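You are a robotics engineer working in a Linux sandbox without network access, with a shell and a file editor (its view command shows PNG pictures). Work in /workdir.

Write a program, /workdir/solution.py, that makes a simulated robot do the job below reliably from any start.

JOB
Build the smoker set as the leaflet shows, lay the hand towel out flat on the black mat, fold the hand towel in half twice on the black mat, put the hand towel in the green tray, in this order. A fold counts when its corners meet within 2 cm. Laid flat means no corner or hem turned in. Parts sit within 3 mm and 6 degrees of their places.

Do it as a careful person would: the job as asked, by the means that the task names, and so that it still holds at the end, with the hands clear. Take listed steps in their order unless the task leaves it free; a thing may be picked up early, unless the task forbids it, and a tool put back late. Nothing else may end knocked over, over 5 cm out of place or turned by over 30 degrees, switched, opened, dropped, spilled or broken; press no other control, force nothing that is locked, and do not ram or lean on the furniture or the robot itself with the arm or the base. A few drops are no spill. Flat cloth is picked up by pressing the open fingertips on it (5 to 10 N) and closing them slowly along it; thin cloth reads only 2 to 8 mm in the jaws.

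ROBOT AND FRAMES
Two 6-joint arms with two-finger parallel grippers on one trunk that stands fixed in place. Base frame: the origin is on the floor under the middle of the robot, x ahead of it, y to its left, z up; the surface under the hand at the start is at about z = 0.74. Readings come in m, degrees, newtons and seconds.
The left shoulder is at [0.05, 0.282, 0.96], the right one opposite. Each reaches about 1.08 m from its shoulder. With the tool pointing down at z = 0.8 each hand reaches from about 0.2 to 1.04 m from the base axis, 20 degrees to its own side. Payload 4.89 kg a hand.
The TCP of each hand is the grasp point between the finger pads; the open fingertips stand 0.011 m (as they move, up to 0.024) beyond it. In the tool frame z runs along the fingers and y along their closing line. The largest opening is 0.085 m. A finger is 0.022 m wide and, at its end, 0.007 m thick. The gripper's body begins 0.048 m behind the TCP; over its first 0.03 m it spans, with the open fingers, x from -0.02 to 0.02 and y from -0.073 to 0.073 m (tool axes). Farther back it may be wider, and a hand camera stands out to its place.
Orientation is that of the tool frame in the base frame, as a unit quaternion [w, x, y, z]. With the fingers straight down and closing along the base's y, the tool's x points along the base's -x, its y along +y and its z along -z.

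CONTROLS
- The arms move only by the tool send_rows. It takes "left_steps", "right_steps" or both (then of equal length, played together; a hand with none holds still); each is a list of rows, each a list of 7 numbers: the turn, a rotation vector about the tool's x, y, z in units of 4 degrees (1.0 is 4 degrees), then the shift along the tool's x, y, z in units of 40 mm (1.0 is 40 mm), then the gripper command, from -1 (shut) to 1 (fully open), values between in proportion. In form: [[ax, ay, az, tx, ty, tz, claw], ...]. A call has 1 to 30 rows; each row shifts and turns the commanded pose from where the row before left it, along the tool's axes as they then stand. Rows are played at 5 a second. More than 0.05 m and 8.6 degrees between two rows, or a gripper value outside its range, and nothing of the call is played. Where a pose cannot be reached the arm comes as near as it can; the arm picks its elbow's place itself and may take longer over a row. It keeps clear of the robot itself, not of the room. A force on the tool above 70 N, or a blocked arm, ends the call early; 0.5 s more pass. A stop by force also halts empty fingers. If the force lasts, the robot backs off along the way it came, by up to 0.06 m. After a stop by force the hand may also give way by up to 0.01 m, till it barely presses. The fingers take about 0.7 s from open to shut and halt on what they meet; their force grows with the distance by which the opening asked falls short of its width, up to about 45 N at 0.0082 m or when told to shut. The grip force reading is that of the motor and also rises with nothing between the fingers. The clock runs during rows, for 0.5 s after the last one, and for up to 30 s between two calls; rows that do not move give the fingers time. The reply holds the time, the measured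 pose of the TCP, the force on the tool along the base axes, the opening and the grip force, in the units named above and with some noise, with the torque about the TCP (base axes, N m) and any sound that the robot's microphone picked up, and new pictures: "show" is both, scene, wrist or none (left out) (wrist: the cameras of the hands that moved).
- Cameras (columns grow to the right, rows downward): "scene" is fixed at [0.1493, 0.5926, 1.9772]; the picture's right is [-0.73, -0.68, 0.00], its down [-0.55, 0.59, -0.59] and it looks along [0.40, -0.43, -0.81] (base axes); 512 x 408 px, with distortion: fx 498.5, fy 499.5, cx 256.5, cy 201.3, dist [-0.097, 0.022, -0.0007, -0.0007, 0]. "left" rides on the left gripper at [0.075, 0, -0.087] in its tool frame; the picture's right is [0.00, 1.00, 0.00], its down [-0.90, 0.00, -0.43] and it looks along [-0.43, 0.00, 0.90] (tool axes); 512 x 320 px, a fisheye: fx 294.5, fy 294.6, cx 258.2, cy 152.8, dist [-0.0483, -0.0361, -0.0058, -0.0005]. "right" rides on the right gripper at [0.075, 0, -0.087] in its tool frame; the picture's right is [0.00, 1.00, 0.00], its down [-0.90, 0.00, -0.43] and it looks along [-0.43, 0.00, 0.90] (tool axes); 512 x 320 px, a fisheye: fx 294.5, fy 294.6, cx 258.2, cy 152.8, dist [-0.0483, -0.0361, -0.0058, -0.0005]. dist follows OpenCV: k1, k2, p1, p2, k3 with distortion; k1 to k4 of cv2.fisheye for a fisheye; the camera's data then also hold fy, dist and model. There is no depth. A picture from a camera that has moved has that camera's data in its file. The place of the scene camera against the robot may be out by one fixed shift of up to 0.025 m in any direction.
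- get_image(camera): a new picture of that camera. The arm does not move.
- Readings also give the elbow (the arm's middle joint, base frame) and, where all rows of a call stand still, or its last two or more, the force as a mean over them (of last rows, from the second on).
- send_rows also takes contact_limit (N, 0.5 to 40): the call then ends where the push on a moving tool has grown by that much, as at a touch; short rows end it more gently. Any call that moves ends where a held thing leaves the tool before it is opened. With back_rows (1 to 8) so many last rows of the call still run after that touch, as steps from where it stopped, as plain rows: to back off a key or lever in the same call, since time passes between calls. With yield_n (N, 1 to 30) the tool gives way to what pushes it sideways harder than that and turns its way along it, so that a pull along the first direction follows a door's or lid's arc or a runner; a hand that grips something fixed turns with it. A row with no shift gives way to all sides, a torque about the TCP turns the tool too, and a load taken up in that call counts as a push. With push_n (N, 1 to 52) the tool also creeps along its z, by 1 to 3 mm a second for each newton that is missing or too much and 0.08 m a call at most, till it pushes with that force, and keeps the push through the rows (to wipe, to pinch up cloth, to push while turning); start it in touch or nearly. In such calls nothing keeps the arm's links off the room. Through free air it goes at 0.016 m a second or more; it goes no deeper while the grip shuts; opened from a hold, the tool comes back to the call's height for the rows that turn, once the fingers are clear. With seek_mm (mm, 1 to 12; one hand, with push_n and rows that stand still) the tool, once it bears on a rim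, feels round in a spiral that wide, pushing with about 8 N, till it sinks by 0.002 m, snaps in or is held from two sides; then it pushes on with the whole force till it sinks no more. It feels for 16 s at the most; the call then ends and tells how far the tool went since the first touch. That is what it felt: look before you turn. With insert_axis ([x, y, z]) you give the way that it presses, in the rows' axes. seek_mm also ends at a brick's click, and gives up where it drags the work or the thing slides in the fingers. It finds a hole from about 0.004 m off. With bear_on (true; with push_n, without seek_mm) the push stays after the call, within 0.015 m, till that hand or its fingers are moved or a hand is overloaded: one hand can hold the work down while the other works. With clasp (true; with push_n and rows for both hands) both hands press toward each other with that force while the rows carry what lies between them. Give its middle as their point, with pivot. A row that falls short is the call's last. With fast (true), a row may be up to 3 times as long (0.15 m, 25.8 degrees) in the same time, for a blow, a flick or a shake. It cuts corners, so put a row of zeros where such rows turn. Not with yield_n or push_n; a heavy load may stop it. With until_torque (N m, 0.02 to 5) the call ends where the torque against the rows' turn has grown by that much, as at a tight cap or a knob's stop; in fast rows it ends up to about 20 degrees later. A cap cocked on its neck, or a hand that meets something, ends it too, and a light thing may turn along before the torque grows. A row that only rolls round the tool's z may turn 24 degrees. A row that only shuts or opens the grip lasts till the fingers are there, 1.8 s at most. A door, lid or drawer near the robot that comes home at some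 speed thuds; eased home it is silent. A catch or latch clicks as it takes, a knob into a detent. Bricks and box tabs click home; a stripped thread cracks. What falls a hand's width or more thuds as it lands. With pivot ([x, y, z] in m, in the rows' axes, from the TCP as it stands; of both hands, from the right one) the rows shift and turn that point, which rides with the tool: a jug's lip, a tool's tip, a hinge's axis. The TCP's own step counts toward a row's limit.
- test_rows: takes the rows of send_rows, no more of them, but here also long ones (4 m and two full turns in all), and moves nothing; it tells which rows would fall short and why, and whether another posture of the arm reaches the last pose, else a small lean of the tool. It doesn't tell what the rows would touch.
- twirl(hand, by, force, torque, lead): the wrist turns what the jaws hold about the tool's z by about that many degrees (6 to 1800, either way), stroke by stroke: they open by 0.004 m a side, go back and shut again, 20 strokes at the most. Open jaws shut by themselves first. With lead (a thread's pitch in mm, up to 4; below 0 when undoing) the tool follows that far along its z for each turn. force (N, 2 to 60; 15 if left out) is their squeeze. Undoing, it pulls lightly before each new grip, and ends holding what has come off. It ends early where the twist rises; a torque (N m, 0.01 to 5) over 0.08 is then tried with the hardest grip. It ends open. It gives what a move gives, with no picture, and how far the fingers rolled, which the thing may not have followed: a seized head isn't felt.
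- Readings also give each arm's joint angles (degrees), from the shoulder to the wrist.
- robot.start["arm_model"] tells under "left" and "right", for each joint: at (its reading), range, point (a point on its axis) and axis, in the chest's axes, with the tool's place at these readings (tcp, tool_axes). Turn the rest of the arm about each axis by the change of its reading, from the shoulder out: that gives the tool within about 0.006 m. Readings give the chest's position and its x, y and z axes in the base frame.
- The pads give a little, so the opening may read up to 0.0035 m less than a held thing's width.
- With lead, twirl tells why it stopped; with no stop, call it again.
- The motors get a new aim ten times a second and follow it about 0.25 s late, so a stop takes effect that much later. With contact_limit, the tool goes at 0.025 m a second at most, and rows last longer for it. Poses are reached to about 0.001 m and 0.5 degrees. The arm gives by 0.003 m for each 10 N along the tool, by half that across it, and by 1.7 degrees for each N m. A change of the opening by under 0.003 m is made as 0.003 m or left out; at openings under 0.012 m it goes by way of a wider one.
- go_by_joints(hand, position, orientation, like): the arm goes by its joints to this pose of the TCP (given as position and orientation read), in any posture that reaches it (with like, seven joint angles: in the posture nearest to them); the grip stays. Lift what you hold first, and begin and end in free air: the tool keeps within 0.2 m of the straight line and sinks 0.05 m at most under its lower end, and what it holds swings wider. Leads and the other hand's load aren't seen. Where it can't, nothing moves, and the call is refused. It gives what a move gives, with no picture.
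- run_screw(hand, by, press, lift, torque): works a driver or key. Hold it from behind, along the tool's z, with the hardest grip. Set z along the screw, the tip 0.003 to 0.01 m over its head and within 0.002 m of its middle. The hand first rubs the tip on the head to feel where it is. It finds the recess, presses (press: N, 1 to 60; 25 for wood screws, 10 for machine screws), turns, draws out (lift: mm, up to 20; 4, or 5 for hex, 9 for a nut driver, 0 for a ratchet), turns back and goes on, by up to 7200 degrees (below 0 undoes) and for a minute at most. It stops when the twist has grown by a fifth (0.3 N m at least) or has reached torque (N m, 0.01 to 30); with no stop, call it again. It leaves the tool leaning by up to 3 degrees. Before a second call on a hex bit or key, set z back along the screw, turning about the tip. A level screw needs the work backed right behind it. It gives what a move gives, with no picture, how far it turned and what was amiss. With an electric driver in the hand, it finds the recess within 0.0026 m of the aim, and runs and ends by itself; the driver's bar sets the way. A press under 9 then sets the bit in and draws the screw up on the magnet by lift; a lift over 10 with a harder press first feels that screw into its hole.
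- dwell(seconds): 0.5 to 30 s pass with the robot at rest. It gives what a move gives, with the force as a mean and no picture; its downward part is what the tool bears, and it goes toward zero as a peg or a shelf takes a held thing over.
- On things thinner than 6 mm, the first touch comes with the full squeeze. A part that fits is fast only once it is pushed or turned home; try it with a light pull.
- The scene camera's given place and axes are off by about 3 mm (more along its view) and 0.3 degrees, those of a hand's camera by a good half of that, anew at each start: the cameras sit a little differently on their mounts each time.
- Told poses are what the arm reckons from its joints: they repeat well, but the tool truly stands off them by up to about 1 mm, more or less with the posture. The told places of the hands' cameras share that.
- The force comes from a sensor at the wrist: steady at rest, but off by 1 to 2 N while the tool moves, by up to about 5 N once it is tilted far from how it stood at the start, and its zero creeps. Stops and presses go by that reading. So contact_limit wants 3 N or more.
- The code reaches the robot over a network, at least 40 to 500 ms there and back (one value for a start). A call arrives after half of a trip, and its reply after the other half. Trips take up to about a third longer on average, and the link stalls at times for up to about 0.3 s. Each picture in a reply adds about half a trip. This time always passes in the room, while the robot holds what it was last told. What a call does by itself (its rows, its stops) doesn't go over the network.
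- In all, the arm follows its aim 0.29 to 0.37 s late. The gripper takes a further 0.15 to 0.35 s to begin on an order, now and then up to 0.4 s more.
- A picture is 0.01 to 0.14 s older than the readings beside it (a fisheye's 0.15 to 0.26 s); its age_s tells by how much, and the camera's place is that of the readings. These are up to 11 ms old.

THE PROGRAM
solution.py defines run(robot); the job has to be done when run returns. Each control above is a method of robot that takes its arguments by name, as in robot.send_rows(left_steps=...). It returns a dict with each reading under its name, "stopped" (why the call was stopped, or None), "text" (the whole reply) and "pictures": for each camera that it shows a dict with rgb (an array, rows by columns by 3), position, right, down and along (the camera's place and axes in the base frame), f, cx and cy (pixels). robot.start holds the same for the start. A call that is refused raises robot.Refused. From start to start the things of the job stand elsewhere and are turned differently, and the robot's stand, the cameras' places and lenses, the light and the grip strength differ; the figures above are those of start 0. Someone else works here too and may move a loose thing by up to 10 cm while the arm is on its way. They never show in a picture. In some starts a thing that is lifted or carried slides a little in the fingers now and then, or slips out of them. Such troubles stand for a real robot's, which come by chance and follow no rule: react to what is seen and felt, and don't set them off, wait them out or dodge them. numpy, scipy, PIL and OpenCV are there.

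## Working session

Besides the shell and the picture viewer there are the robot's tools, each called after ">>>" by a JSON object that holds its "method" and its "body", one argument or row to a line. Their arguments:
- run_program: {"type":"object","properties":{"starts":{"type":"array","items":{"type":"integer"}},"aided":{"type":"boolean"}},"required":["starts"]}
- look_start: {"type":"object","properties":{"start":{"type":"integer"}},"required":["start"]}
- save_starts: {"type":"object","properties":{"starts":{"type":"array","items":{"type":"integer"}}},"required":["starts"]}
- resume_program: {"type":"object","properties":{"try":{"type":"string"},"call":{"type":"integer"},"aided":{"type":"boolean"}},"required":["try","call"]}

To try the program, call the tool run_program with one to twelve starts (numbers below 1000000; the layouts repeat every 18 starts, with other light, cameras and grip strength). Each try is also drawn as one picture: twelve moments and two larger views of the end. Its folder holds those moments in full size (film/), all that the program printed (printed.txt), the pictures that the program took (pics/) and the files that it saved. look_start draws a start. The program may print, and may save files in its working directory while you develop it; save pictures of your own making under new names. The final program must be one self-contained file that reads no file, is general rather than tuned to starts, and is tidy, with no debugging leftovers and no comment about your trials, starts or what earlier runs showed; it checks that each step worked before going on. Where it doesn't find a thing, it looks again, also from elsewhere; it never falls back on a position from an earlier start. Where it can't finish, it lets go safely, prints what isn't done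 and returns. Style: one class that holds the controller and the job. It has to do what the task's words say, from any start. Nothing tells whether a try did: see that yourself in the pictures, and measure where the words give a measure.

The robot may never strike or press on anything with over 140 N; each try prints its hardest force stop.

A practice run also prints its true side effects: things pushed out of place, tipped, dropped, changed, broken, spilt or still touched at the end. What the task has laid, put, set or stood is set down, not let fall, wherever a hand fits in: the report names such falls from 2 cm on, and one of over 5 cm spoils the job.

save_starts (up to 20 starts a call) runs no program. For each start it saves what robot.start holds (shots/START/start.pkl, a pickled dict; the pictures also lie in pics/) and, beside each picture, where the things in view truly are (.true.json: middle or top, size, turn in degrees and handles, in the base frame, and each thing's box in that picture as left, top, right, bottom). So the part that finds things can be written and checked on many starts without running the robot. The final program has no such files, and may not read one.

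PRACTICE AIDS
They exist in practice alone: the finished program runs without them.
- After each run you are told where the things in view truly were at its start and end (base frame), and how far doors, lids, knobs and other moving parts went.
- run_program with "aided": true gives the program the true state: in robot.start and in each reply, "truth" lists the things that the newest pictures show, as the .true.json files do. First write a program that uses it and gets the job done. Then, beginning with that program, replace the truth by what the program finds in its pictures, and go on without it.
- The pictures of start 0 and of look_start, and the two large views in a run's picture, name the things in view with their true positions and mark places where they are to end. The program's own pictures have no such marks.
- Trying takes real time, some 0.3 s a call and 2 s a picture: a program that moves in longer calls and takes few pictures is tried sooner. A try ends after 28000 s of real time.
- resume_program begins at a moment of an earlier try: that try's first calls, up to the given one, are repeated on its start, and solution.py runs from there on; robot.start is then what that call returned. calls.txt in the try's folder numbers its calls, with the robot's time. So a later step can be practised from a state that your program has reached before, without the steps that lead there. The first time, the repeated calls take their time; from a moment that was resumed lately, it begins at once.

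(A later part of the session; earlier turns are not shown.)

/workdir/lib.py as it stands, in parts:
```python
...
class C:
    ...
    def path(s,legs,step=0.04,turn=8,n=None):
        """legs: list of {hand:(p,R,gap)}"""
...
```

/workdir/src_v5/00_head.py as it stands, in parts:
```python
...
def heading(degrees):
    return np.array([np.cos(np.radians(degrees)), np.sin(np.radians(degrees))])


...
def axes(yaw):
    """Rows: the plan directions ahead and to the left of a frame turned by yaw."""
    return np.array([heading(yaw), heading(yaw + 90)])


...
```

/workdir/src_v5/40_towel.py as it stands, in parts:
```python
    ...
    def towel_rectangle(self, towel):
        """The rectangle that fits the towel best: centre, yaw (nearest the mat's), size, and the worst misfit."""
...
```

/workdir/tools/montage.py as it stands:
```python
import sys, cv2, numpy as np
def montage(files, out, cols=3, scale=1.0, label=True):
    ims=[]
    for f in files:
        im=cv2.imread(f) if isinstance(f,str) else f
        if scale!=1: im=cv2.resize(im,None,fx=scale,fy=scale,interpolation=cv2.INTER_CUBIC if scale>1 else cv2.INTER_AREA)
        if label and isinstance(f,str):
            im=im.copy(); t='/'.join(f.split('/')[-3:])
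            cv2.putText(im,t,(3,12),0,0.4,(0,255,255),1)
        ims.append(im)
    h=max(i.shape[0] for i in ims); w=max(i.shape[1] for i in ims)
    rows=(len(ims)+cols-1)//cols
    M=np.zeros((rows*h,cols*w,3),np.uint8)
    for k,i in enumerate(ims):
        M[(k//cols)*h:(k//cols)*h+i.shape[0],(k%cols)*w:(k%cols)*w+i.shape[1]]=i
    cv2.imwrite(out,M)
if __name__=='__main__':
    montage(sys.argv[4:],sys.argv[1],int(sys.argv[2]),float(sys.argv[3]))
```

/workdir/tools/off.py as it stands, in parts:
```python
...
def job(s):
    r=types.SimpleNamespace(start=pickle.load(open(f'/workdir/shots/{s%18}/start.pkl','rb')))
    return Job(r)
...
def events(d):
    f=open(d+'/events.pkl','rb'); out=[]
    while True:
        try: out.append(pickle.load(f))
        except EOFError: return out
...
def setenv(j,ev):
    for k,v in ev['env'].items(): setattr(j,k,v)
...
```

```bash
cd /workdir && for s in 69; do awk '/SITS top/{f=1} /Traceback/{f=0} f' runs/013_start$s/log.txt | grep -v ' pic right' | cut -c1-230 | head -14; done; grep -h -B3 -A1 "held thing left" runs/0{09,10,11,12,13}_start*/log.txt | grep -E "held thing|MEASURE" | cut -c1-150; for d in runs/013_start*; do echo $d $(grep -c "^PLAN" $d/log.txt) $(grep BUILT $d/log.txt); done
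```

```text
SITS top [-0.37, -0.07, 0.0] 0.0
PLAN basket [(10, 0.0), (-2, 0.0)]
 #156 t 375.6 30  r [0.6242, -0.2048, 0.8657] F[0.2, 1.5, 0.9] g0.0828   rt6
 #157 t 377.1 3  r [0.6242, -0.2049, 0.8393] F[0.0, 0.9, 0.2] g0.0828   rt2
 #159 t 383.7 27  r [0.6658, -0.1706, 0.8389] F[0.0, 0.7, 0.9] g0.0828   rt6
MEASURE basket pic [65, 66] True [0.6466, -0.1872, 0.74, 0.0] moved [1.6, 0.6, 0.0] 0.50 TRUE ([0.647, -0.187], 0.74, -152.0, 0)
PLAN basket [(10, 0.0), (-2, 0.0)]
 #161 t 386.6 8  r [0.6463, -0.1867, 0.7947] F[0.5, 0.5, 0.6] g0.0496   rt2
MEASURE basket pic [67] True [0.6472, -0.1863, 0.74, 0.0] moved [0.6, 0.9, 0.0] 0.44 TRUE ([0.647, -0.187], 0.74, -152.0, 0)
 #163 t 388.6 4 {'contact_limit': 5} r [0.6474, -0.1874, 0.7778] F[0.6, 0.6, 0.2] g0.0496   rt1
 #164 t 391.1 8  r [0.6462, -0.1874, 0.7779] F[0.2, 0.5, 3.0] g0.0325   rt3
 #165 t 395.2 24  r [0.7316, -0.2468, 0.9146] F[1.1, 1.6, 1.3] g0.0028 stopped in row 17 (right hand): the held thing left the tool; the commanded pose is now th thud rt6
 #166 t 398.1 7  r [0.732, -0.2469, 0.9145] F[0.8, 1.4, 0.6] g0.045   rt3
 #167 t 399.6 3  r [0.732, -0.247, 0.9351] F[-0.1, 1.1, 0.2] g0.045   rt2
 #39 t 68.0 14  r [0.7207, -0.2987, 0.8729] F[0.2, -0.1, 0.6] g0.0308 stopped in row 5 (right hand): the held thing left the tool; the commanded pose 
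 #87 t 152.4 17  r [0.6142, -0.2991, 0.9266] F[0.3, -0.1, 0.2] g0.0 stopped in row 8 (right hand): the held thing left the tool; the commanded pose is
 #231 t 515.9 21  l [0.4911, 0.1163, 0.8206] F[-0.5, -0.6, 0.0] g0.0035 r [0.4965, -0.1296, 0.8215] F[-1.2, 0.3, 0.2] g0.0 stopped in row 18 (right ha
 #349 t 796.7 22  l [0.6765, 0.0392, 0.8112] F[-0.3, -0.3, -0.3] g0.0 r [0.4979, -0.1142, 0.812] F[-1.3, 0.5, -1.3] g0.0035 stopped in row 4 (left han
 #517 t 1081.4 2  l [0.6174, 0.1447, 0.7841] F[0.0, -0.4, -1.2] g0.0 r [0.6079, -0.0425, 0.7809] F[0.0, 0.2, -0.5] g0.004 stopped in row 2 (left hand)
 #415 t 958.1 18  l [0.8032, -0.0028, 0.9168] F[0.9, -0.1, -0.7] g0.0 r [0.695, -0.1536, 0.9158] F[-1.1, -0.1, -0.3] g0.0023 stopped in row 10 (left h
 #432 t 1081.8 2  l [0.8256, 0.1668, 0.7798] F[0.0, 0.0, -0.3] g0.0 r [0.8241, -0.0805, 0.7796] F[-0.5, 0.5, 0.4] g0.0029 stopped in row 2 (left hand)
 #188 t 438.5 19  l [0.7899, 0.1092, 0.8241] F[-0.4, -0.5, -0.6] g0.004 r [0.797, -0.1159, 0.8245] F[-0.3, -0.1, -0.3] g0.0 stopped in row 6 (right ha
 #290 t 720.3 19  l [0.4678, 0.2159, 0.7786] F[-0.7, 1.5, 2.2] g0.0044 r [0.4698, -0.0288, 0.7769] F[0.8, 0.7, 1.4] g0.0 stopped in row 19 (right hand
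 #401 t 1029.4 11 {'push_n': 7} l [0.5639, 0.2107, 0.7729] F[0.5, -0.4, 2.7] g0.0 r [0.4864, -0.0149, 0.7696] F[-0.7, 0.4, 2.8] g0.0044 stopped in row
 #25 t 49.1 21  r [0.7865, -0.0691, 0.8011] F[-0.2, -0.1, 0.1] g0.0484 stopped in row 21 (right hand): the held thing left the tool; the commanded pos
 #530 t 1126.9 20  l [0.7286, 0.2375, 0.8502] F[0.4, 0.1, 0.4] g0.0 r [0.6591, 0.0197, 0.8489] F[-1.0, 0.6, -0.3] g0.0048 stopped in row 9 (left hand)
 #615 t 1327.2 2  l [0.8145, 0.2651, 0.7797] F[0.7, 0.5, 0.4] g0.0 r [0.8142, 0.0232, 0.78] F[-0.8, 0.7, -0.4] g0.0016 stopped in row 2 (left hand): t
 #281 t 619.8 2  l [0.7716, 0.21, 0.7802] F[-0.2, 0.6, -1.0] g0.0023 r [0.7645, -0.0384, 0.78] F[0.1, 0.1, 0.2] g0.0 stopped in row 2 (right hand): th
 #294 t 636.1 2  l [0.7667, 0.212, 0.7805] F[0.5, 0.7, -1.6] g0.0027 r [0.7606, -0.0364, 0.7795] F[0.5, -0.2, 0.0] g0.0 stopped in row 2 (right hand):
 #364 t 778.5 18  l [0.6226, 0.1208, 0.8575] F[0.7, 0.9, -1.4] g0.0 r [0.6409, -0.0116, 0.8579] F[-0.4, 0.1, -0.3] g0.008 stopped in row 9 (left hand)
 #390 t 834.1 14  l [0.6241, 0.2029, 1.0674] F[0.3, 1.4, -1.6] g0.0046 r [0.6873, -0.0085, 1.0685] F[0.8, -0.2, 0.7] g0.0 stopped in row 12 (right han
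 #215 t 493.4 2  l [0.7332, 0.1711, 0.78] F[0.7, 0.8, -0.8] g0.0 r [0.7427, -0.0757, 0.7837] F[-0.7, 1.2, -0.4] g0.0025 stopped in row 2 (left hand): 
 #403 t 900.0 2  l [0.7112, 0.1717, 0.779] F[0.4, 0.9, -1.5] g0.002 r [0.7164, -0.0748, 0.7806] F[-1.2, 0.2, 0.3] g0.0 stopped in row 2 (right hand): 
 #70 t 139.8 27  r [0.6032, -0.2168, 0.8711] F[0.3, -0.2, -0.4] g0.0265 stopped in row 17 (right hand): the held thing left the tool; the commanded po
 #230 t 494.7 2  l [0.6712, 0.121, 0.7819] F[-0.6, -0.4, -1.7] g0.0047 r [0.4834, -0.0183, 0.7825] F[1.2, 0.6, -1.1] g0.0 stopped in row 2 (right hand
 #242 t 518.7 20  l [0.6734, 0.1208, 0.8498] F[-0.7, -1.2, -0.9] g0.0047 r [0.4942, -0.0023, 0.8506] F[0.7, 0.0, -1.0] g0.0 stopped in row 8 (right ha
 #425 t 944.6 2  l [0.7427, 0.2223, 0.7792] F[-0.3, -1.1, -1.3] g0.0 r [0.7427, -0.0228, 0.7804] F[0.1, 0.3, -0.1] g0.0021 stopped in row 2 (left hand
 #559 t 1363.3 18  l [0.6589, 0.1384, 0.8462] F[0.0, -0.5, -1.0] g0.0 r [0.6849, -0.0684, 0.8456] F[-0.7, -0.8, -1.0] g0.0076 stopped in row 7 (left h
 #341 t 720.0 12  l [0.735, 0.1264, 0.8751] F[-0.1, -0.3, -0.2] g0.0031 stopped in row 9 (right hand): the held thing left the tool; the commanded pos
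 #579 t 1231.3 21  l [0.6641, 0.1715, 0.8376] F[-1.7, -0.7, -1.2] g0.0047 r [0.574, 0.0381, 0.8363] F[0.1, 1.2, -0.3] g0.0 stopped in row 7 (right han
 #627 t 1358.5 2  l [0.8068, 0.0294, 0.7851] F[-0.9, -0.3, -0.9] g0.0 r [0.5906, -0.0793, 0.7804] F[-0.1, 0.7, -0.5] g0.0 stopped in row 2 (left hand)
 #510 t 1287.4 2  l [0.7125, 0.5747, 0.7798] F[-0.2, -1.7, -0.9] g0.006 r [0.7155, 0.338, 0.7784] F[-0.1, 0.3, 0.6] g0.0 stopped in row 2 (right hand)
 #198 t 493.1 13 {'push_n': 7} l [0.6279, 0.0639, 0.7742] F[0.3, 0.1, 1.9] g0.0 r [0.814, -0.0992, 0.7703] F[-0.6, 0.8, 2.0] g0.0031 stopped in row 12
MEASURE top pic [35] True [0.5069, -0.3901, 0.74, 0.0] moved [0.7, -0.5, 0.0] 0.48 TRUE ([0.506, -0.389], 0.74, 176.0, 0)
 #86 t 198.8 26  r [0.5125, -0.387, 0.8046] F[0.1, -0.9, 1.0] g0.0218 stopped in row 5 (right hand): the held thing left the tool; the commanded pose 
 #193 t 467.7 2  l [0.5081, 0.3213, 0.7796] F[0.1, 0.2, 0.1] g0.0 stopped in row 2 (left hand): the held thing left the tool; the commanded pose is no
MEASURE dish pic [62] True [0.8966, -0.2965, 0.74, 0.0] moved [0.3, -0.1, 0.0] 0.64 TRUE ([0.896, -0.296], 0.74, 30.0, 0)
 #162 t 417.3 30  r [0.8722, -0.2343, 0.8011] F[0.0, 0.2, -0.4] g0.0116 stopped in row 8 (right hand): the held thing left the tool; the commanded pos
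 #335 t 807.4 13 {'push_n': 7} l [0.5706, 0.1963, 0.7702] F[-0.9, 1.5, 3.6] g0.0071 r [0.4612, -0.0253, 0.7727] F[-1.0, 0.5, 2.5] g0.0087 stopped in r
 #337 t 812.0 13  l [0.6258, 0.2121, 1.0624] F[-0.1, 0.8, 0.0] g0.0025 r [0.5869, -0.0215, 1.0615] F[-0.5, 0.7, -0.9] g0.0 stopped in row 11 (right ha
 #360 t 891.5 13  l [0.5573, 0.0463, 0.8635] F[-0.5, 2.5, -0.1] g0.0 stopped in row 8 (left hand): the held thing left the tool; the commanded pose is
MEASURE stone pic [29] True [0.6124, -0.1913, 0.74, 34.6875] moved [1.0, 0.3, 0.0] 0.38 TRUE ([0.612, -0.19], 0.74, -55.0, 0)
 #65 t 159.5 25  r [0.7401, -0.2553, 0.8309] F[0.2, 0.4, -1.2] g0.0 stopped in row 15 (right hand): the held thing left the tool; the commanded pose i
 #309 t 739.5 2  l [0.6805, -0.0809, 0.7834] F[0.2, 0.5, -1.1] g0.0 stopped in row 2 (left hand): the held thing left the tool; the commanded pose is 
 #216 t 565.9 16  l [0.5727, 0.5702, 0.9928] F[0.0, -0.5, -0.1] g0.0044 r [0.6378, 0.3602, 0.9913] F[-1.7, 1.1, -0.8] g0.0 stopped in row 12 (right ha
 #240 t 648.8 23  l [0.5744, 0.4132, 0.891] F[0.5, -0.1, 0.1] g0.0 stopped in row 16 (left hand): the held thing left the tool; the commanded pose is 
 #454 t 1262.0 13 {'push_n': 7} l [0.7183, 0.4507, 0.7677] F[0.7, -1.5, 2.2] g0.0272 r [0.4736, 0.3301, 0.7722] F[0.3, 0.8, 2.0] g0.026 stopped in row
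 #471 t 1322.6 30  l [0.6641, 0.4925, 0.7993] F[0.2, -0.2, 0.2] g0.0 r [0.4867, 0.3354, 0.7996] F[-1.1, 0.6, -0.2] g0.0044 stopped in row 9 (left hand
MEASURE top pic [35] True [0.6374, -0.3416, 0.74, 0.0] moved [0.9, 0.3, 0.0] 0.49 TRUE ([0.637, -0.341], 0.74, -89.0, 0)
 #86 t 226.2 24  r [0.6585, -0.3396, 0.8044] F[0.2, -0.1, -0.4] g0.0115 stopped in row 6 (right hand): the held thing left the tool; the commanded pos
MEASURE basket pic [61] True [0.7306, -0.1512, 0.74, 0.0] moved [0.3, 0.3, 0.0] 0.45 TRUE ([0.73, -0.151], 0.74, -5.0, 0)
 #150 t 390.9 24  r [0.7778, -0.221, 0.845] F[0.1, -0.2, -0.3] g0.0129 stopped in row 11 (right hand): the held thing left the tool; the commanded pos
 #190 t 490.7 2  l [0.6222, 0.254, 0.7795] F[-0.5, 0.8, 0.3] g0.0 stopped in row 2 (left hand): the held thing left the tool; the commanded pose is no
 #449 t 1293.1 30  l [0.7128, 0.0873, 0.9764] F[-0.4, 1.5, 0.9] g0.0137 stopped in row 1 (left hand): the held thing left the tool; the commanded pose
 #582 t 1697.8 30  l [0.7575, 0.0406, 0.9771] F[0.0, 1.0, 1.2] g0.0148 stopped in row 5 (left hand): the held thing left the tool; the commanded pose 
 #231 t 578.8 2  l [0.6589, -0.0497, 0.7813] F[-0.1, -0.2, -1.1] g0.0 stopped in row 2 (left hand): the held thing left the tool; the commanded pose i
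 #399 t 1044.2 2  l [0.6436, 0.0223, 0.7839] F[-0.1, -0.4, -0.7] g0.0 stopped in row 2 (left hand): the held thing left the tool; the commanded pose i
 #301 t 762.3 17  l [0.5706, 0.1915, 0.8918] F[-1.6, -0.2, -0.9] g0.016 stopped in row 10 (left hand): the held thing left the tool; the commanded pos
 #452 t 1178.2 17  l [0.6059, 0.1547, 0.9756] F[-1.8, -0.8, 0.0] g0.0132 stopped in row 17 (left hand): the held thing left the tool; the commanded po
 #228 t 587.4 20  l [0.6714, 0.1256, 1.0381] F[0.4, -0.2, -0.3] g0.0064 r [0.5393, -0.0685, 1.0373] F[1.0, 0.6, -0.1] g0.0 stopped in row 16 (right ha
 #471 t 1332.6 13 {'push_n': 7} l [0.5239, 0.2101, 0.7696] F[-0.8, -0.5, 2.2] g0.0052 r [0.4542, -0.0176, 0.7722] F[-1.2, -0.7, 1.0] g0.0052 stopped i
 #475 t 1346.0 30  l [0.6127, 0.2123, 0.8919] F[0.0, -1.7, 0.8] g0.004 r [0.6116, -0.0285, 0.8915] F[1.2, -0.8, 0.2] g0.0 stopped in row 25 (right han
 #384 t 1022.2 2  l [0.5908, 0.0402, 0.7852] F[0.1, -0.1, 0.4] g0.0 r [0.4911, -0.125, 0.7825] F[-0.1, 0.3, -1.0] g0.0046 stopped in row 2 (left hand)
 #333 t 862.3 13 {'push_n': 7} l [0.7709, 0.0015, 0.7689] F[-0.3, 1.1, 2.7] g0.0171 r [0.5418, -0.0888, 0.7725] F[-0.9, 1.2, 1.9] g0.0182 stopped in r
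 #346 t 901.0 2  l [0.5235, 0.1748, 0.7821] F[0.3, -0.1, -0.1] g0.0042 r [0.5223, -0.0731, 0.7821] F[-0.1, 1.1, -0.4] g0.0 stopped in row 2 (right han
 #202 t 498.4 2  l [0.689, -0.0321, 0.7864] F[-0.2, -0.5, -0.5] g0.0 r [0.8688, -0.1869, 0.78] F[0.4, 0.1, -0.4] g0.0064 stopped in row 2 (left hand):
MEASURE top pic [35] True [0.5969, -0.3611, 0.74, 0.0] moved [1.2, 0.2, 0.0] 0.51 TRUE ([0.597, -0.361], 0.74, 136.0, 0)
 #84 t 202.5 25  r [0.6967, -0.3253, 0.8684] F[-0.2, 0.8, 0.8] g0.0037 stopped in row 15 (right hand): the held thing left the tool; the commanded pos
MEASURE top pic [48] True [0.6744, -0.3069, 0.74, 0.0] moved [1.0, 1.0, 0.0] 0.53 TRUE ([0.674, -0.308], 0.74, 146.0, 0)
 #115 t 274.7 19  r [0.7206, -0.3011, 0.8958] F[-0.4, 1.3, 0.0] g0.0065 stopped in row 12 (right hand): the held thing left the tool; the commanded po
MEASURE basket pic [67] True [0.6472, -0.1863, 0.74, 0.0] moved [0.6, 0.9, 0.0] 0.44 TRUE ([0.647, -0.187], 0.74, -152.0, 0)
 #165 t 395.2 24  r [0.7316, -0.2468, 0.9146] F[1.1, 1.6, 1.3] g0.0028 stopped in row 17 (right hand): the held thing left the tool; the commanded pos
 #206 t 485.8 16  l [0.7181, 0.0025, 0.8164] F[-0.3, 0.2, 0.7] g0.0 stopped in row 11 (left hand): the held thing left the tool; the commanded pose is
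 #218 t 514.9 2  r [0.6703, 0.0716, 0.7808] F[-0.1, 0.3, 0.3] g0.0 stopped in row 2 (right hand): the held thing left the tool; the commanded pose is 
 #227 t 541.5 2  r [0.6699, 0.072, 0.7801] F[-0.3, 1.2, -0.1] g0.0 stopped in row 2 (right hand): the held thing left the tool; the commanded pose is 
 #190 t 546.9 2  l [0.4946, 0.7408, 0.7828] F[-1.2, 0.0, 0.5] g0.0 stopped in row 2 (left hand): the held thing left the tool; the commanded pose is n
 #415 t 1271.1 17  l [0.5138, 0.5411, 0.8883] F[0.1, 0.0, 0.7] g0.0143 stopped in row 10 (left hand): the held thing left the tool; the commanded pose
runs/013_start54 13 j.build_smoker(); log('BUILT',j.robot.t)
runs/013_start56 17 BUILT 414.6
runs/013_start58 17 BUILT 446.5
runs/013_start59 18 BUILT 504.1
runs/013_start61 19 BUILT 485.0
runs/013_start62 18 BUILT 538.1
runs/013_start64 21 BUILT 557.1
runs/013_start66 16 BUILT 430.8
runs/013_start68 16 BUILT 442.5
runs/013_start69 14 j.build_smoker(); log('BUILT',j.robot.t)
runs/013_start70 16 BUILT 515.2
runs/013_start71 16 BUILT 439.1
```

```bash
cd /workdir && SHOW=fold1,fold2 python3 tools/tseq.py runs/013_start* | cut -c1-250 > /tmp/seq13.txt; head -12 /tmp/seq13.txt; cat tools/raw.py
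```

```text
54  -41 D42 D42 D62 T47 L88 L99* L100* f1:20 f2:24 me:21 ty:19 -23 T48 L86 L99* f1:7 f2:17 me:204 me:204 L31 L31 L31 T35 T47 L92 L100* f1:6 f2:17 me:180 me:180 L35 L36 T49 L100* f1:3 f2:22 me:38 ty:34 t 2134.5
56  -35 D54 T44 T39 L39 L72 L100* f1:11 f2:22 me:26 ty:60 ty:60 -30 -30 T32 T29 T30 T29 L30 L31 T62 L91 L100* f1:9 f2:13 me:11 ty:12 -24 T39 L43 L47 L53 L51 L52 T37 L81 L100* f1:7 f2:15 me:227 t 1889.5
58  -36 D38 D72 L74 L100* f1:7 f2:14 me:11 ty:14 -24 T41 L61 L100* f1:5 f2:22 me:22 ty:51 -24 T47 L100* f1:8 f2:14 me:17 ty:20 -23 T45 L53 L96* L100* f1:9 f2:21 me:18 ty:28 t 1827.5
59  -41 D44 D58 L93 L99* f1:6 f2:28 me:25 ty:41 -25 T33 L33 T39 L50 L67 L100* f1:6 f2:20 me:142 me:142 T27 D28 D41 L99* L100* f1:6 f2:14 me:13 ty:14 -23 T75 L100* L100* f1:8 f2:14 me:17 ty:16 t 1928.2
61  -30 D55 L38 L20 T61 L60 L65 T38 L41 L96 L35 T56 L57 L73 L100* L100* f1:9 f2:21 me:18 ty:27 -26 T30 T31 T45 T36 T46 T46 L100* L100* f1:8 f2:21 me:16 ty:23 t 1835.5
62  -38 D67 L98* L100* f1:5 f2:17 me:19 ty:31 -24 T57 L100* f1:7 f2:19 me:23 ty:19 -24 T51 L60 L71 L100* f1:4 f2:16 me:11 ty:13 -23 T67 L100* f1:59 t 1847.8
64  -39 D65 L100* f1:5 f2:23 me:6 ty:10 -25 T34 T44 T44 L47 T49 L90 L100* f1:5 f2:15 me:13 ty:20 -24 T66 L95 L99* f1:4 f2:24 me:18 ty:34 t 1744.8
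66  -36 D61 L74 L100* f1:7 f2:19 me:25 ty:21 -25 T31 T46 L57 L56 L68 L100* f1:5 f2:13 me:18 ty:24 -25 T44 L100* f1:5 f2:13 me:17 ty:18 -24 T42 L78 L100* L100* f1:11 f2:15 me:17 ty:43 t 1878.5
68  -37 D73 L73 L74 T39 L100* L100* f1:14 f2:26 me:33 ty:27 -25 T47 L56 L99* L100* f1:7 f2:28 me:23 ty:22 -25 T29 T44 T43 L97 L100* L100* f1:4 f2:30 me:20 ty:33 t 1741.4
69  -40 D66 D66 D66 D66 D79 L78 L73 T49 L99* f1:8 f2:22 me:24 ty:31 -24 T26 T41 L55 L52 L51 T49 L100* f1:11 f2:24 me:12 ty:17 -26 T42 L96 L100* f1:7 f2:24 me:18 ty:24 t 1866.4
70  -35 D37 D60 L78 L100* f1:4 f2:17 me:12 ty:13 -24 T33 T68 L81 L100* f1:5 f2:14 me:26 ty:14 -24 T66 L99* f1:11 f2:29 f2:29 T43 L80 L100* L100* f1:3 f2:21 me:17 ty:19 t 2086.2
71  -36 D80 L100* f1:7 f2:16 me:13 me:13 me:13 me:13 me:13 me:13 ty:20 -26 T46 L51 L59 L100* L100* f1:5 f2:18 me:11 me:11 me:11 me:11 me:11 me:11 ty:25 -25 T76 L100* L100* f1:9 f2:15 me:19 me:19 me:19 me:19 me:19 me:19 ty:24 -24 T47 L64 L62 L61 T52 L
import sys
sys.path.insert(0,'/workdir/tools')
from off import *
# raw.py out cols scale run:pic,pic ...
out,cols,sc=sys.argv[1],int(sys.argv[2]),float(sys.argv[3]); ims=[]
for a in sys.argv[4:]:
    d,ns=a.split(':')
    for n in ns.split(','):
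        r=pickle.load(open(f'/workdir/runs/{d}/p{int(n):03d}.pkl','rb')); im=cv2.resize(np.asarray(r['raw']['rgb'])[...,::-1].copy(),None,fx=sc,fy=sc,interpolation=cv2.INTER_CUBIC)
        cv2.putText(im,f'{d.split("start")[-1]}:{n}',(4,16),0,0.55,(0,255,255),2); ims.append(im)
h=max(i.shape[0] for i in ims); w=max(i.shape[1] for i in ims)
S=np.zeros((h*(-(-len(ims)//cols)),w*cols,3),np.uint8)
for k,i in enumerate(ims): S[k//cols*h:k//cols*h+i.shape[0],k%cols*w:k%cols*w+i.shape[1]]=i
cv2.imwrite(out,S)
```

```bash
cd /workdir && cat > tools/tf13.py <<'E'
import sys
sys.path.insert(0,'/workdir/tools')
from off import *
"""fold results by variant, and the corner finder against the truth"""
F1=[];F2=[];C=[]
for d in sys.argv[1:]:
    ev=events(d); j=job(0); order=None; last=None; f1=None; name=d.split('start')[1].strip('/')
    for e in ev:
        if e['tag']=='order': order=e['order']; flat=last; f1=None
        if e['tag']=='corner' and e['found'] is not None:
            c=np.array(e['truth']['hand towel']['own_corners'])[order]; L=(c[:,:2]-e['corner'])@e['own'].T; M=(e['found']-e['corner'])@e['own'].T
            left=np.linalg.det(e['own'])<0; st=e['stage']
            ids={'flat':[0] if left else [3],'fold1':[0,1] if left else [3,2]}.get(st,[0,1,2,3]); L=L[ids]
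            tt=[L[(L@heading(a)).argmin()] for a in(22,68)]
            C.append((name,e['pic'],st,e['crease'],np.r_[M[0]-L[-1],M[1]-tt[0],M[2]-tt[1]]*1000))
        if e['tag']!='towel' or e['towel'] is None: continue
        setenv(j,e); e['sh']=j.towel_rectangle(e['towel']); e['c']=np.array(e['truth']['hand towel']['own_corners'])
        if e['stage']=='fold1' and order:
            f1=e; c=e['c'][order][:,:2]@axes(e['sh']['yaw']).T*1000; F1.append((name,e['v']['dip'],e['v']['skew'],np.r_[c[1]-c[0],c[2]-c[3]]))
        if e['stage']=='fold2' and order and f1:
            s=f1['sh']; loc=lambda c:(c[order][:,:2]-s['centre'])@axes(s['yaw']).T*1000
            c0,c1,c2=loc(flat['c']),loc(f1['c']),loc(e['c']); land=np.array(e['v']['landing'])*1000
            F2.append((name,e['pics'][0],e['v']['dip'],land,c0,c1,c2,(e['c'][order][:,2]-0.742)*1000)); f1=None
        last=e
if __name__=='__main__':
  for k in sorted({f[1:3] for f in F1}):
    a=np.array([f[3] for f in F1 if f[1:3]==k and np.abs(f[3]).max()<40]); print('fold1',k,len(a),a.mean(0).round(1),a.std(0).round(1),'L',sorted(a[:,0].round().astype(int).tolist()),'R',sorted(a[:,2].round().astype(int).tolist()))
  for k in sorted({f[2] for f in F2}):
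    print('fold2',k)
    for n,p,dip,land,c0,c1,c2,z in F2:
        if dip==k: print('  ',n,p,land.round().astype(int),' '.join('(%3.0f %3.0f)'%tuple(q-c2[0]) for q in c2[1:]),'R3 (%3.0f %3.0f)'%tuple(c1[2]-c1[3]),'k4 %.0f k3 %.0f'%tuple(c2[i,1]-c2[0,1]-(land[1]-c0[0,1]-c1[2,1]) for i in(3,2)),'z',z.round().astype(int))
  for st in('flat','fold1','fold2','move','tray'):
    g=[c for c in C if c[2]==st]; E=np.array([c[4] for c in g]); P=(E[0::2][:len(E)//2]+E[1::2])/2
    print(st,len(g),'med',np.median(P,0).round(1),'sd1',E.std(0).round(1),'sd2',P.std(0).round(1),'out',[(c[0],c[1],c[4][:2].round().astype(int).tolist()) for c in g if np.linalg.norm(c[4][:2])>7][:8],'crease',[(c[0],c[1],int(c[3])) for c in g if c[3]>200][:10])
E
python3 tools/tf13.py runs/013_start*
```

```text
fold1 ((0, 0), 0.0) 5 [-0.6 -1.2  2.2  1.4] [3.5 1.6 4.8 0.8] L [-6, -2, -1, 2, 4] R [-3, -1, -1, 7, 9]
fold1 ((0, 0), 0.003) 15 [ 1.9  3.5 -1.6  4.3] [4.1 3.3 5.9 2.6] L [-5, -4, -3, -3, -1, 0, 2, 3, 4, 5, 5, 6, 6, 7, 7] R [-14, -9, -8, -6, -4, -4, -2, -1, -1, 0, 2, 4, 5, 6, 8]
fold1 ((3, 9), 0.0) 9 [ 2.5 -1.5 -1.9  0.9] [3.3 1.9 4.  1.9] L [-1, -1, 0, 0, 1, 4, 5, 5, 9] R [-9, -5, -4, -3, -3, -1, 0, 3, 5]
fold1 ((3, 9), 0.003) 12 [4.1 3.  0.5 4.6] [6.1 2.  5.4 2.7] L [-4, -2, 0, 1, 1, 3, 4, 4, 6, 7, 10, 20] R [-7, -7, -4, -3, -2, 0, 1, 2, 4, 5, 7, 11]
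fold2 (5, 5)
   54 149 [-1  6] (  4   1) (  6  11) ( -1  -5) R3 (  2   7) k4 -13 k3 3 z [ 3  8 11 19]
   54 187 [4 3] (  3  -5) (  7   4) (  1 -12) R3 (  3  -1) k4 -18 k3 -2 z [ 6 11 15 21]
   56 156 [2 5] ( -4   2) ( -1   8) (  4  -5) R3 ( -7   7) k4 -8 k3 5 z [ 4 10 21 23]
   58 98 [-1  7] (  7   1) (  2   3) ( -1 -11) R3 (  1   3) k4 -17 k3 -3 z [ 3  9 13 20]
   58 177 [-10   1] (  5   2) ( -8   4) ( -2  -9) R3 ( -8   1) k4 -14 k3 -1 z [ 3  9  7 19]
   58 221 [10  5] ( -3  -2) ( 12  13) ( 16  -4) R3 ( -9   2) k4 -8 k3 9 z [ 9 18 15 23]
   59 101 [7 5] ( -6  -3) ( 10  21) (  7   7) R3 ( -1   1) k4 1 k3 15 z [ 3  7 15 21]
   59 221 [1 4] (  0   3) (  7  13) (  0   3) R3 (  7   5) k4 -4 k3 6 z [ 3  8  9 28]
   61 122 [-1  1] (  2   1) ( 10   9) ( -2  -9) R3 (  9   1) k4 -7 k3 11 z [ 5 11 16 24]
   62 138 [-4 -3] ( -2  -1) ( -0   1) (-10 -16) R3 (  7   1) k4 -18 k3 -1 z [ 3  9 14 24]
   64 103 [10  6] (  3   2) ( 19  14) ( 13  -1) R3 (  5   3) k4 -5 k3 10 z [ 9 17 13 22]
   66 88 [ 7 -1] (  4   4) ( 13  14) ( 14  -2) R3 ( -2   4) k4 -8 k3 8 z [ 9 18 18 23]
   66 136 [-2  3] ( -2   1) ( -2  13) ( -0   1) R3 ( -4   3) k4 -4 k3 8 z [ 3  8 12 20]
   68 99 [10  0] ( -4   4) ( 14  19) ( 22   4) R3 (-14   5) k4 -1 k3 13 z [ 5 11 14 20]
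   68 189 [10  4] ( -4   2) ( 15  27) ( 11  11) R3 (  0   4) k4 2 k3 18 z [ 6 14 16 21]
   69 117 [ 7 -1] (  8   3) ( 20  11) (  9  -4) R3 (  8   3) k4 -1 k3 13 z [10 11 16 21]
   69 209 [4 4] (  8   3) ( 18  17) (  5   4) R3 (  6   3) k4 1 k3 14 z [ 6 10 10 19]
   70 175 [-1 -2] (  1   8) (  2  12) ( 14 -15) R3 ( -7   9) k4 -21 k3 5 z [ 3  8 14 56]
   70 203 [1 3] ( -7  -1) (  0  14) ( -3  -7) R3 ( -2  -1) k4 -13 k3 8 z [ 3  9 15 21]
   71 95 [4 4] (  1   6) (  7   4) (  1 -10) R3 (  5   5) k4 -11 k3 3 z [ 7 13 17 26]
   71 203 [-2  1] (  6   0) (  4   7) (  6  -8) R3 ( -1  -0) k4 -9 k3 6 z [ 6 12 18 26]
fold2 (5, 15)
   54 107 [-5  4] ( 20   2) (  3   2) ( -2  -9) R3 (  4   6) k4 -14 k3 -3 z [ 3  9 13 26]
   54 219 [10  4] ( -2  -4) ( 12  13) ( 15  -6) R3 ( -3  -2) k4 -15 k3 4 z [ 7 18 16 27]
   56 101 [4 1] ( -5   6) (  3  10) ( 13  -7) R3 ( -9   7) k4 -12 k3 5 z [ 3 10 20 23]
   56 210 [8 4] ( -2   4) (  9   9) (  4  -6) R3 ( -0   8) k4 -7 k3 8 z [ 4 10 15 22]
   58 140 [-7  5] (  0  -2) ( -1   3) (-10 -18) R3 (  5   2) k4 -21 k3 0 z [ 3  9 14 19]
   59 146 [ 9 10] ( -3   1) ( 12  15) (  8   1) R3 (  0   7) k4 -6 k3 8 z [ 5 14 10 20]
   59 180 [1 6] (  0  -1) (  1  13) (  3   2) R3 ( -6   3) k4 -5 k3 6 z [ 3  9  9 24]
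   61 173 [10  6] (  5   5) ( 21   4) ( 12  -6) R3 (  4   8) k4 -6 k3 4 z [12 16 15 19]
   62 99 [-2  2] (  3   2) (  2   2) (  6 -15) R3 ( -4   1) k4 -17 k3 -0 z [ 3  8 18 28]
   62 183 [ 0 -1] (  3   2) (  5   2) (  2 -14) R3 (  2   1) k4 -13 k3 3 z [ 5 12 17 23]
   64 154 [2 6] (  2  -2) (  4   3) (  1 -12) R3 ( -1   1) k4 -17 k3 -2 z [ 7 13 19 23]
   64 196 [10  5] ( -2   1) ( 14  20) ( 16   7) R3 ( -3   3) k4 5 k3 18 z [ 8 14 16 21]
   66 177 [ 5 -1] ( -2   5) (  6   8) (  8  -4) R3 ( -1   5) k4 -8 k3 4 z [ 3  8 16 23]
   66 220 [ 2 -1] (  3  11) ( 12  10) ( 12  -2) R3 ( -1   7) k4 -13 k3 -1 z [10 16 28 29]
   68 142 [ 9 15] (  1   3) ( 16  24) ( 16   9) R3 ( -3   7) k4 -8 k3 7 z [ 5 11 17 22]
   69 166 [2 2] ( 11   3) ( 12   4) ( -1 -16) R3 ( 11   0) k4 -15 k3 6 z [ 8  9 22 27]
   70 92 [6 1] (  3   1) ( 13  11) ( 11  -6) R3 ( -4   2) k4 -11 k3 6 z [10 19 17 24]
   70 135 [0 1] (  3   1) (  5  14) (  4   1) R3 ( -4   3) k4 -5 k3 8 z [ 3 10 12 21]
   71 151 [-1 -1] (  1  -0) (  3   8) (  5 -10) R3 ( -3   1) k4 -10 k3 8 z [ 3 14 18 28]
   71 262 [0 0] (  2  -3) (  5   4) (  6 -15) R3 ( -5  -1) k4 -16 k3 3 z [ 8 14 19 25]
flat 168 med [ 0.7 -1.1 -0.7  1.6  0.3  0.3] sd1 [4.4 2.  1.7 1.7 1.7 1.7] sd2 [3.7 1.7 1.3 1.4 1.3 1.5] out [('54', 135, [16, -3]), ('54', 137, [15, 1]), ('54', 173, [16, -2]), ('54', 175, [8, 1]), ('54', 176, [13, 1]), ('54', 205, [10, -4]), ('54', 206, [14, -3]), ('54', 207, [11, -1])] crease []
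fold1 164 med [ 0.6 -0.7 -0.4  1.8  0.3  0.8] sd1 [3.5 3.2 2.3 2.9 2.6 2.7] sd2 [2.9 2.5 1.7 2.2 1.9 2. ] out [('54', 181, [9, -7]), ('54', 182, [7, -6]), ('54', 213, [10, -4]), ('54', 214, [16, -6]), ('54', 216, [12, 3]), ('61', 116, [15, 4]), ('61', 167, [14, 3]), ('64', 97, [8, -1])] crease []
fold2 82 med [-0.4 -1.3 -0.   1.   0.6 -0.2] sd1 [3.7 4.7 1.7 2.8 2.9 1.9] sd2 [3.5 4.6 1.4 2.6 2.7 1.7] out [('54', 109, [13, -4]), ('54', 110, [18, -3]), ('58', 179, [-7, -3]), ('61', 124, [1, 8]), ('70', 177, [-13, -30]), ('70', 178, [-13, -28])] crease [('70', 177, 235), ('70', 178, 489)]
move 72 med [ 0.7 -0.8  0.4  0.6  0.4 -0.3] sd1 [3.4 2.2 2.1 4.  1.8 1.9] sd2 [3.  1.8 1.9 3.8 1.6 1.6] out [('54', 227, [11, -4]), ('54', 228, [15, -3]), ('61', 130, [9, 2]), ('64', 204, [3, -13]), ('68', 107, [-13, 0])] crease []
tray 64 med [-0.1 -0.9 -0.2  2.   0.5  0.3] sd1 [2.8 6.6 1.9 3.5 1.9 1.9] sd2 [2.7 6.5 1.7 3.4 1.6 1.6] out [('54', 126, [6, -3]), ('54', 237, [7, -37]), ('54', 238, [12, -36]), ('68', 159, [-1, -9])] crease [('54', 237, 632), ('54', 238, 862), ('59', 238, 205)]
```

```bash
cd /workdir && cat > /tmp/y1.py <<'E'
import sys; sys.argv=['']+sorted(__import__('glob').glob('/workdir/runs/013_start*'))
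sys.path.insert(0,'/workdir/tools')
from tf13 import *
G=[f for f in F2 if f[7][3]<40]
land=np.array([f[3] for f in G]); c0,c1,c2=[np.array([f[i] for f in G]) for i in(4,5,6)]; dip=np.array([f[2][1]>5 for f in G])*1.0
def fit(n,y,**X):
    A=np.c_[np.ones(len(y)),np.array(list(X.values())).T]; w=np.linalg.lstsq(A,y,rcond=None)[0]; r=y-A@w; se=np.sqrt(np.diag(np.linalg.inv(A.T@A))*r.var()*len(y)/(len(y)-len(w)))
    print(n,'sd %.1f res %.1f'%(y.std(),r.std()),'c %.1f'%w[0],{k:'%.2f±%.2f'%(a,b) for k,a,b in zip(X,w[1:],se[1:])})
print('c1 drift1',(c1[:,0]-c0[:,0]).mean(0),(c1[:,0]-c0[:,0]).std(0),'total',(c2[:,0]-c0[:,0]).mean(0),(c2[:,0]-c0[:,0]).std(0),'c4 drift',(c1[:,3]-c0[:,3]).mean(0),(c1[:,3]-c0[:,3]).std(0),'c2',(c2[:,1]-c1[:,1]).mean(0),(c2[:,1]-c1[:,1]).std(0))
print('true x1-x4 flat',(c0[:,0,0]-c0[:,3,0]).round()); print('land x',land[:,0].round())
e4=c2[:,3]-c2[:,0]; e3=c2[:,2]-c2[:,0]
fit('x4',e4[:,0],lx=land[:,0],x1=c0[:,0,0]+68,x4=c0[:,3,0]+68,x3=c1[:,2,0]+68,dip=dip)
fit('x3',e3[:,0],lx=land[:,0],x1=c0[:,0,0]+68,x4=c0[:,3,0]+68,x3=c1[:,2,0]+68,dip=dip)
for n,e in(('y4',e4),('y3',e3)):
  fit(n,e[:,1],ly=land[:,1],lx=land[:,0],y1=c0[:,0,1]-137,y3=c1[:,2,1]+137,y4=c0[:,3,1]+137,r3x=c1[:,2,0]-c1[:,3,0],dip=dip)
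  fit(n,e[:,1],ly=land[:,1],lx=land[:,0],y1=c0[:,0,1]-137,y3=c1[:,2,1]+137)
fit('3-4 y',(e3-e4)[:,1],ly=land[:,1],lx=land[:,0],r3y=c1[:,2,1]-c1[:,3,1],dip=dip); print((e3-e4).mean(0))
fit('c1 drift x',(c2[:,0,0]-c0[:,0,0]),x1=c0[:,0,0]-c0[:,3,0],lx=land[:,0])
E
python3 /tmp/y1.py; python3 tools/raw.py /tmp/a.png 4 0.9 013_start54:135,137,175,181,109,110,213,214 013_start61:116,167 013_start64:97 013_start58:215
```

```text
c1 drift1 [1.96971386 1.22375754] [2.02413386 0.77493674] total [1.63236428 0.11835452] [2.11256861 1.19726061] c4 drift [ 2.31444182 -1.52605512] [1.51055156 1.11029222] c2 [-1.28903001 -1.16317911] [1.50214809 1.38887261]
true x1-x4 flat [ -6.  -5.   0.   3.   0.  -2.   5.  -3.  -5. -14.   2.   2.   6.  -3.
   1.   0.   1.  -5.  -4.  -2.   6.  -0.   5.  -3.  -4.   1.  -7.  -3.
  -0.   7.   2.   4.   4.  -3.  -4.  -3.   3.  -3.  -3.  -5.]
land x [ -5.  -1.   4.  10.   4.   2.   8.  -1.  -7. -10.  10.   7.   9.   1.
   1.  -1.  10.  -2.  -4.  -0.  10.   2.  10.   7.  -2.   5.   2.  10.
   9.  10.   7.   2.   4.   6.  -0.   1.   4.  -1.  -2.  -0.]
x4 sd 7.1 res 2.6 c 0.1 {'lx': '1.42±0.18', 'x1': '-0.47±0.27', 'x4': '0.97±0.17', 'x3': '-0.10±0.20', 'dip': '1.70±0.91'}
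x3 sd 6.6 res 2.3 c 0.4 {'lx': '1.65±0.16', 'x1': '-0.89±0.23', 'x4': '0.10±0.15', 'x3': '0.89±0.17', 'dip': '-0.02±0.79'}
y4 sd 7.3 res 4.5 c -9.1 {'ly': '0.73±0.31', 'lx': '0.64±0.16', 'y1': '-0.89±0.39', 'y3': '0.06±0.46', 'y4': '-0.39±0.40', 'r3x': '-0.19±0.18', 'dip': '-3.82±1.66'}
y4 sd 7.3 res 5.0 c -11.1 {'ly': '0.85±0.29', 'lx': '0.69±0.17', 'y1': '-1.10±0.34', 'y3': '-0.46±0.40'}
y3 sd 6.4 res 4.0 c 6.7 {'ly': '0.69±0.27', 'lx': '0.65±0.15', 'y1': '-0.74±0.35', 'y3': '-0.59±0.41', 'y4': '0.04±0.36', 'r3x': '-0.12±0.16', 'dip': '-2.91±1.47'}
y3 sd 6.4 res 4.2 c 5.4 {'ly': '0.66±0.25', 'lx': '0.67±0.15', 'y1': '-0.70±0.29', 'y3': '-0.81±0.34'}
3-4 y sd 2.8 res 2.3 c 16.7 {'ly': '-0.01±0.13', 'lx': '0.03±0.08', 'r3y': '-0.61±0.15', 'dip': '0.69±0.77'}
[ 2.16812958 15.13985315]
c1 drift x sd 2.1 res 1.6 c 2.7 {'x1': '0.12±0.10', 'lx': '-0.34±0.08'}
```

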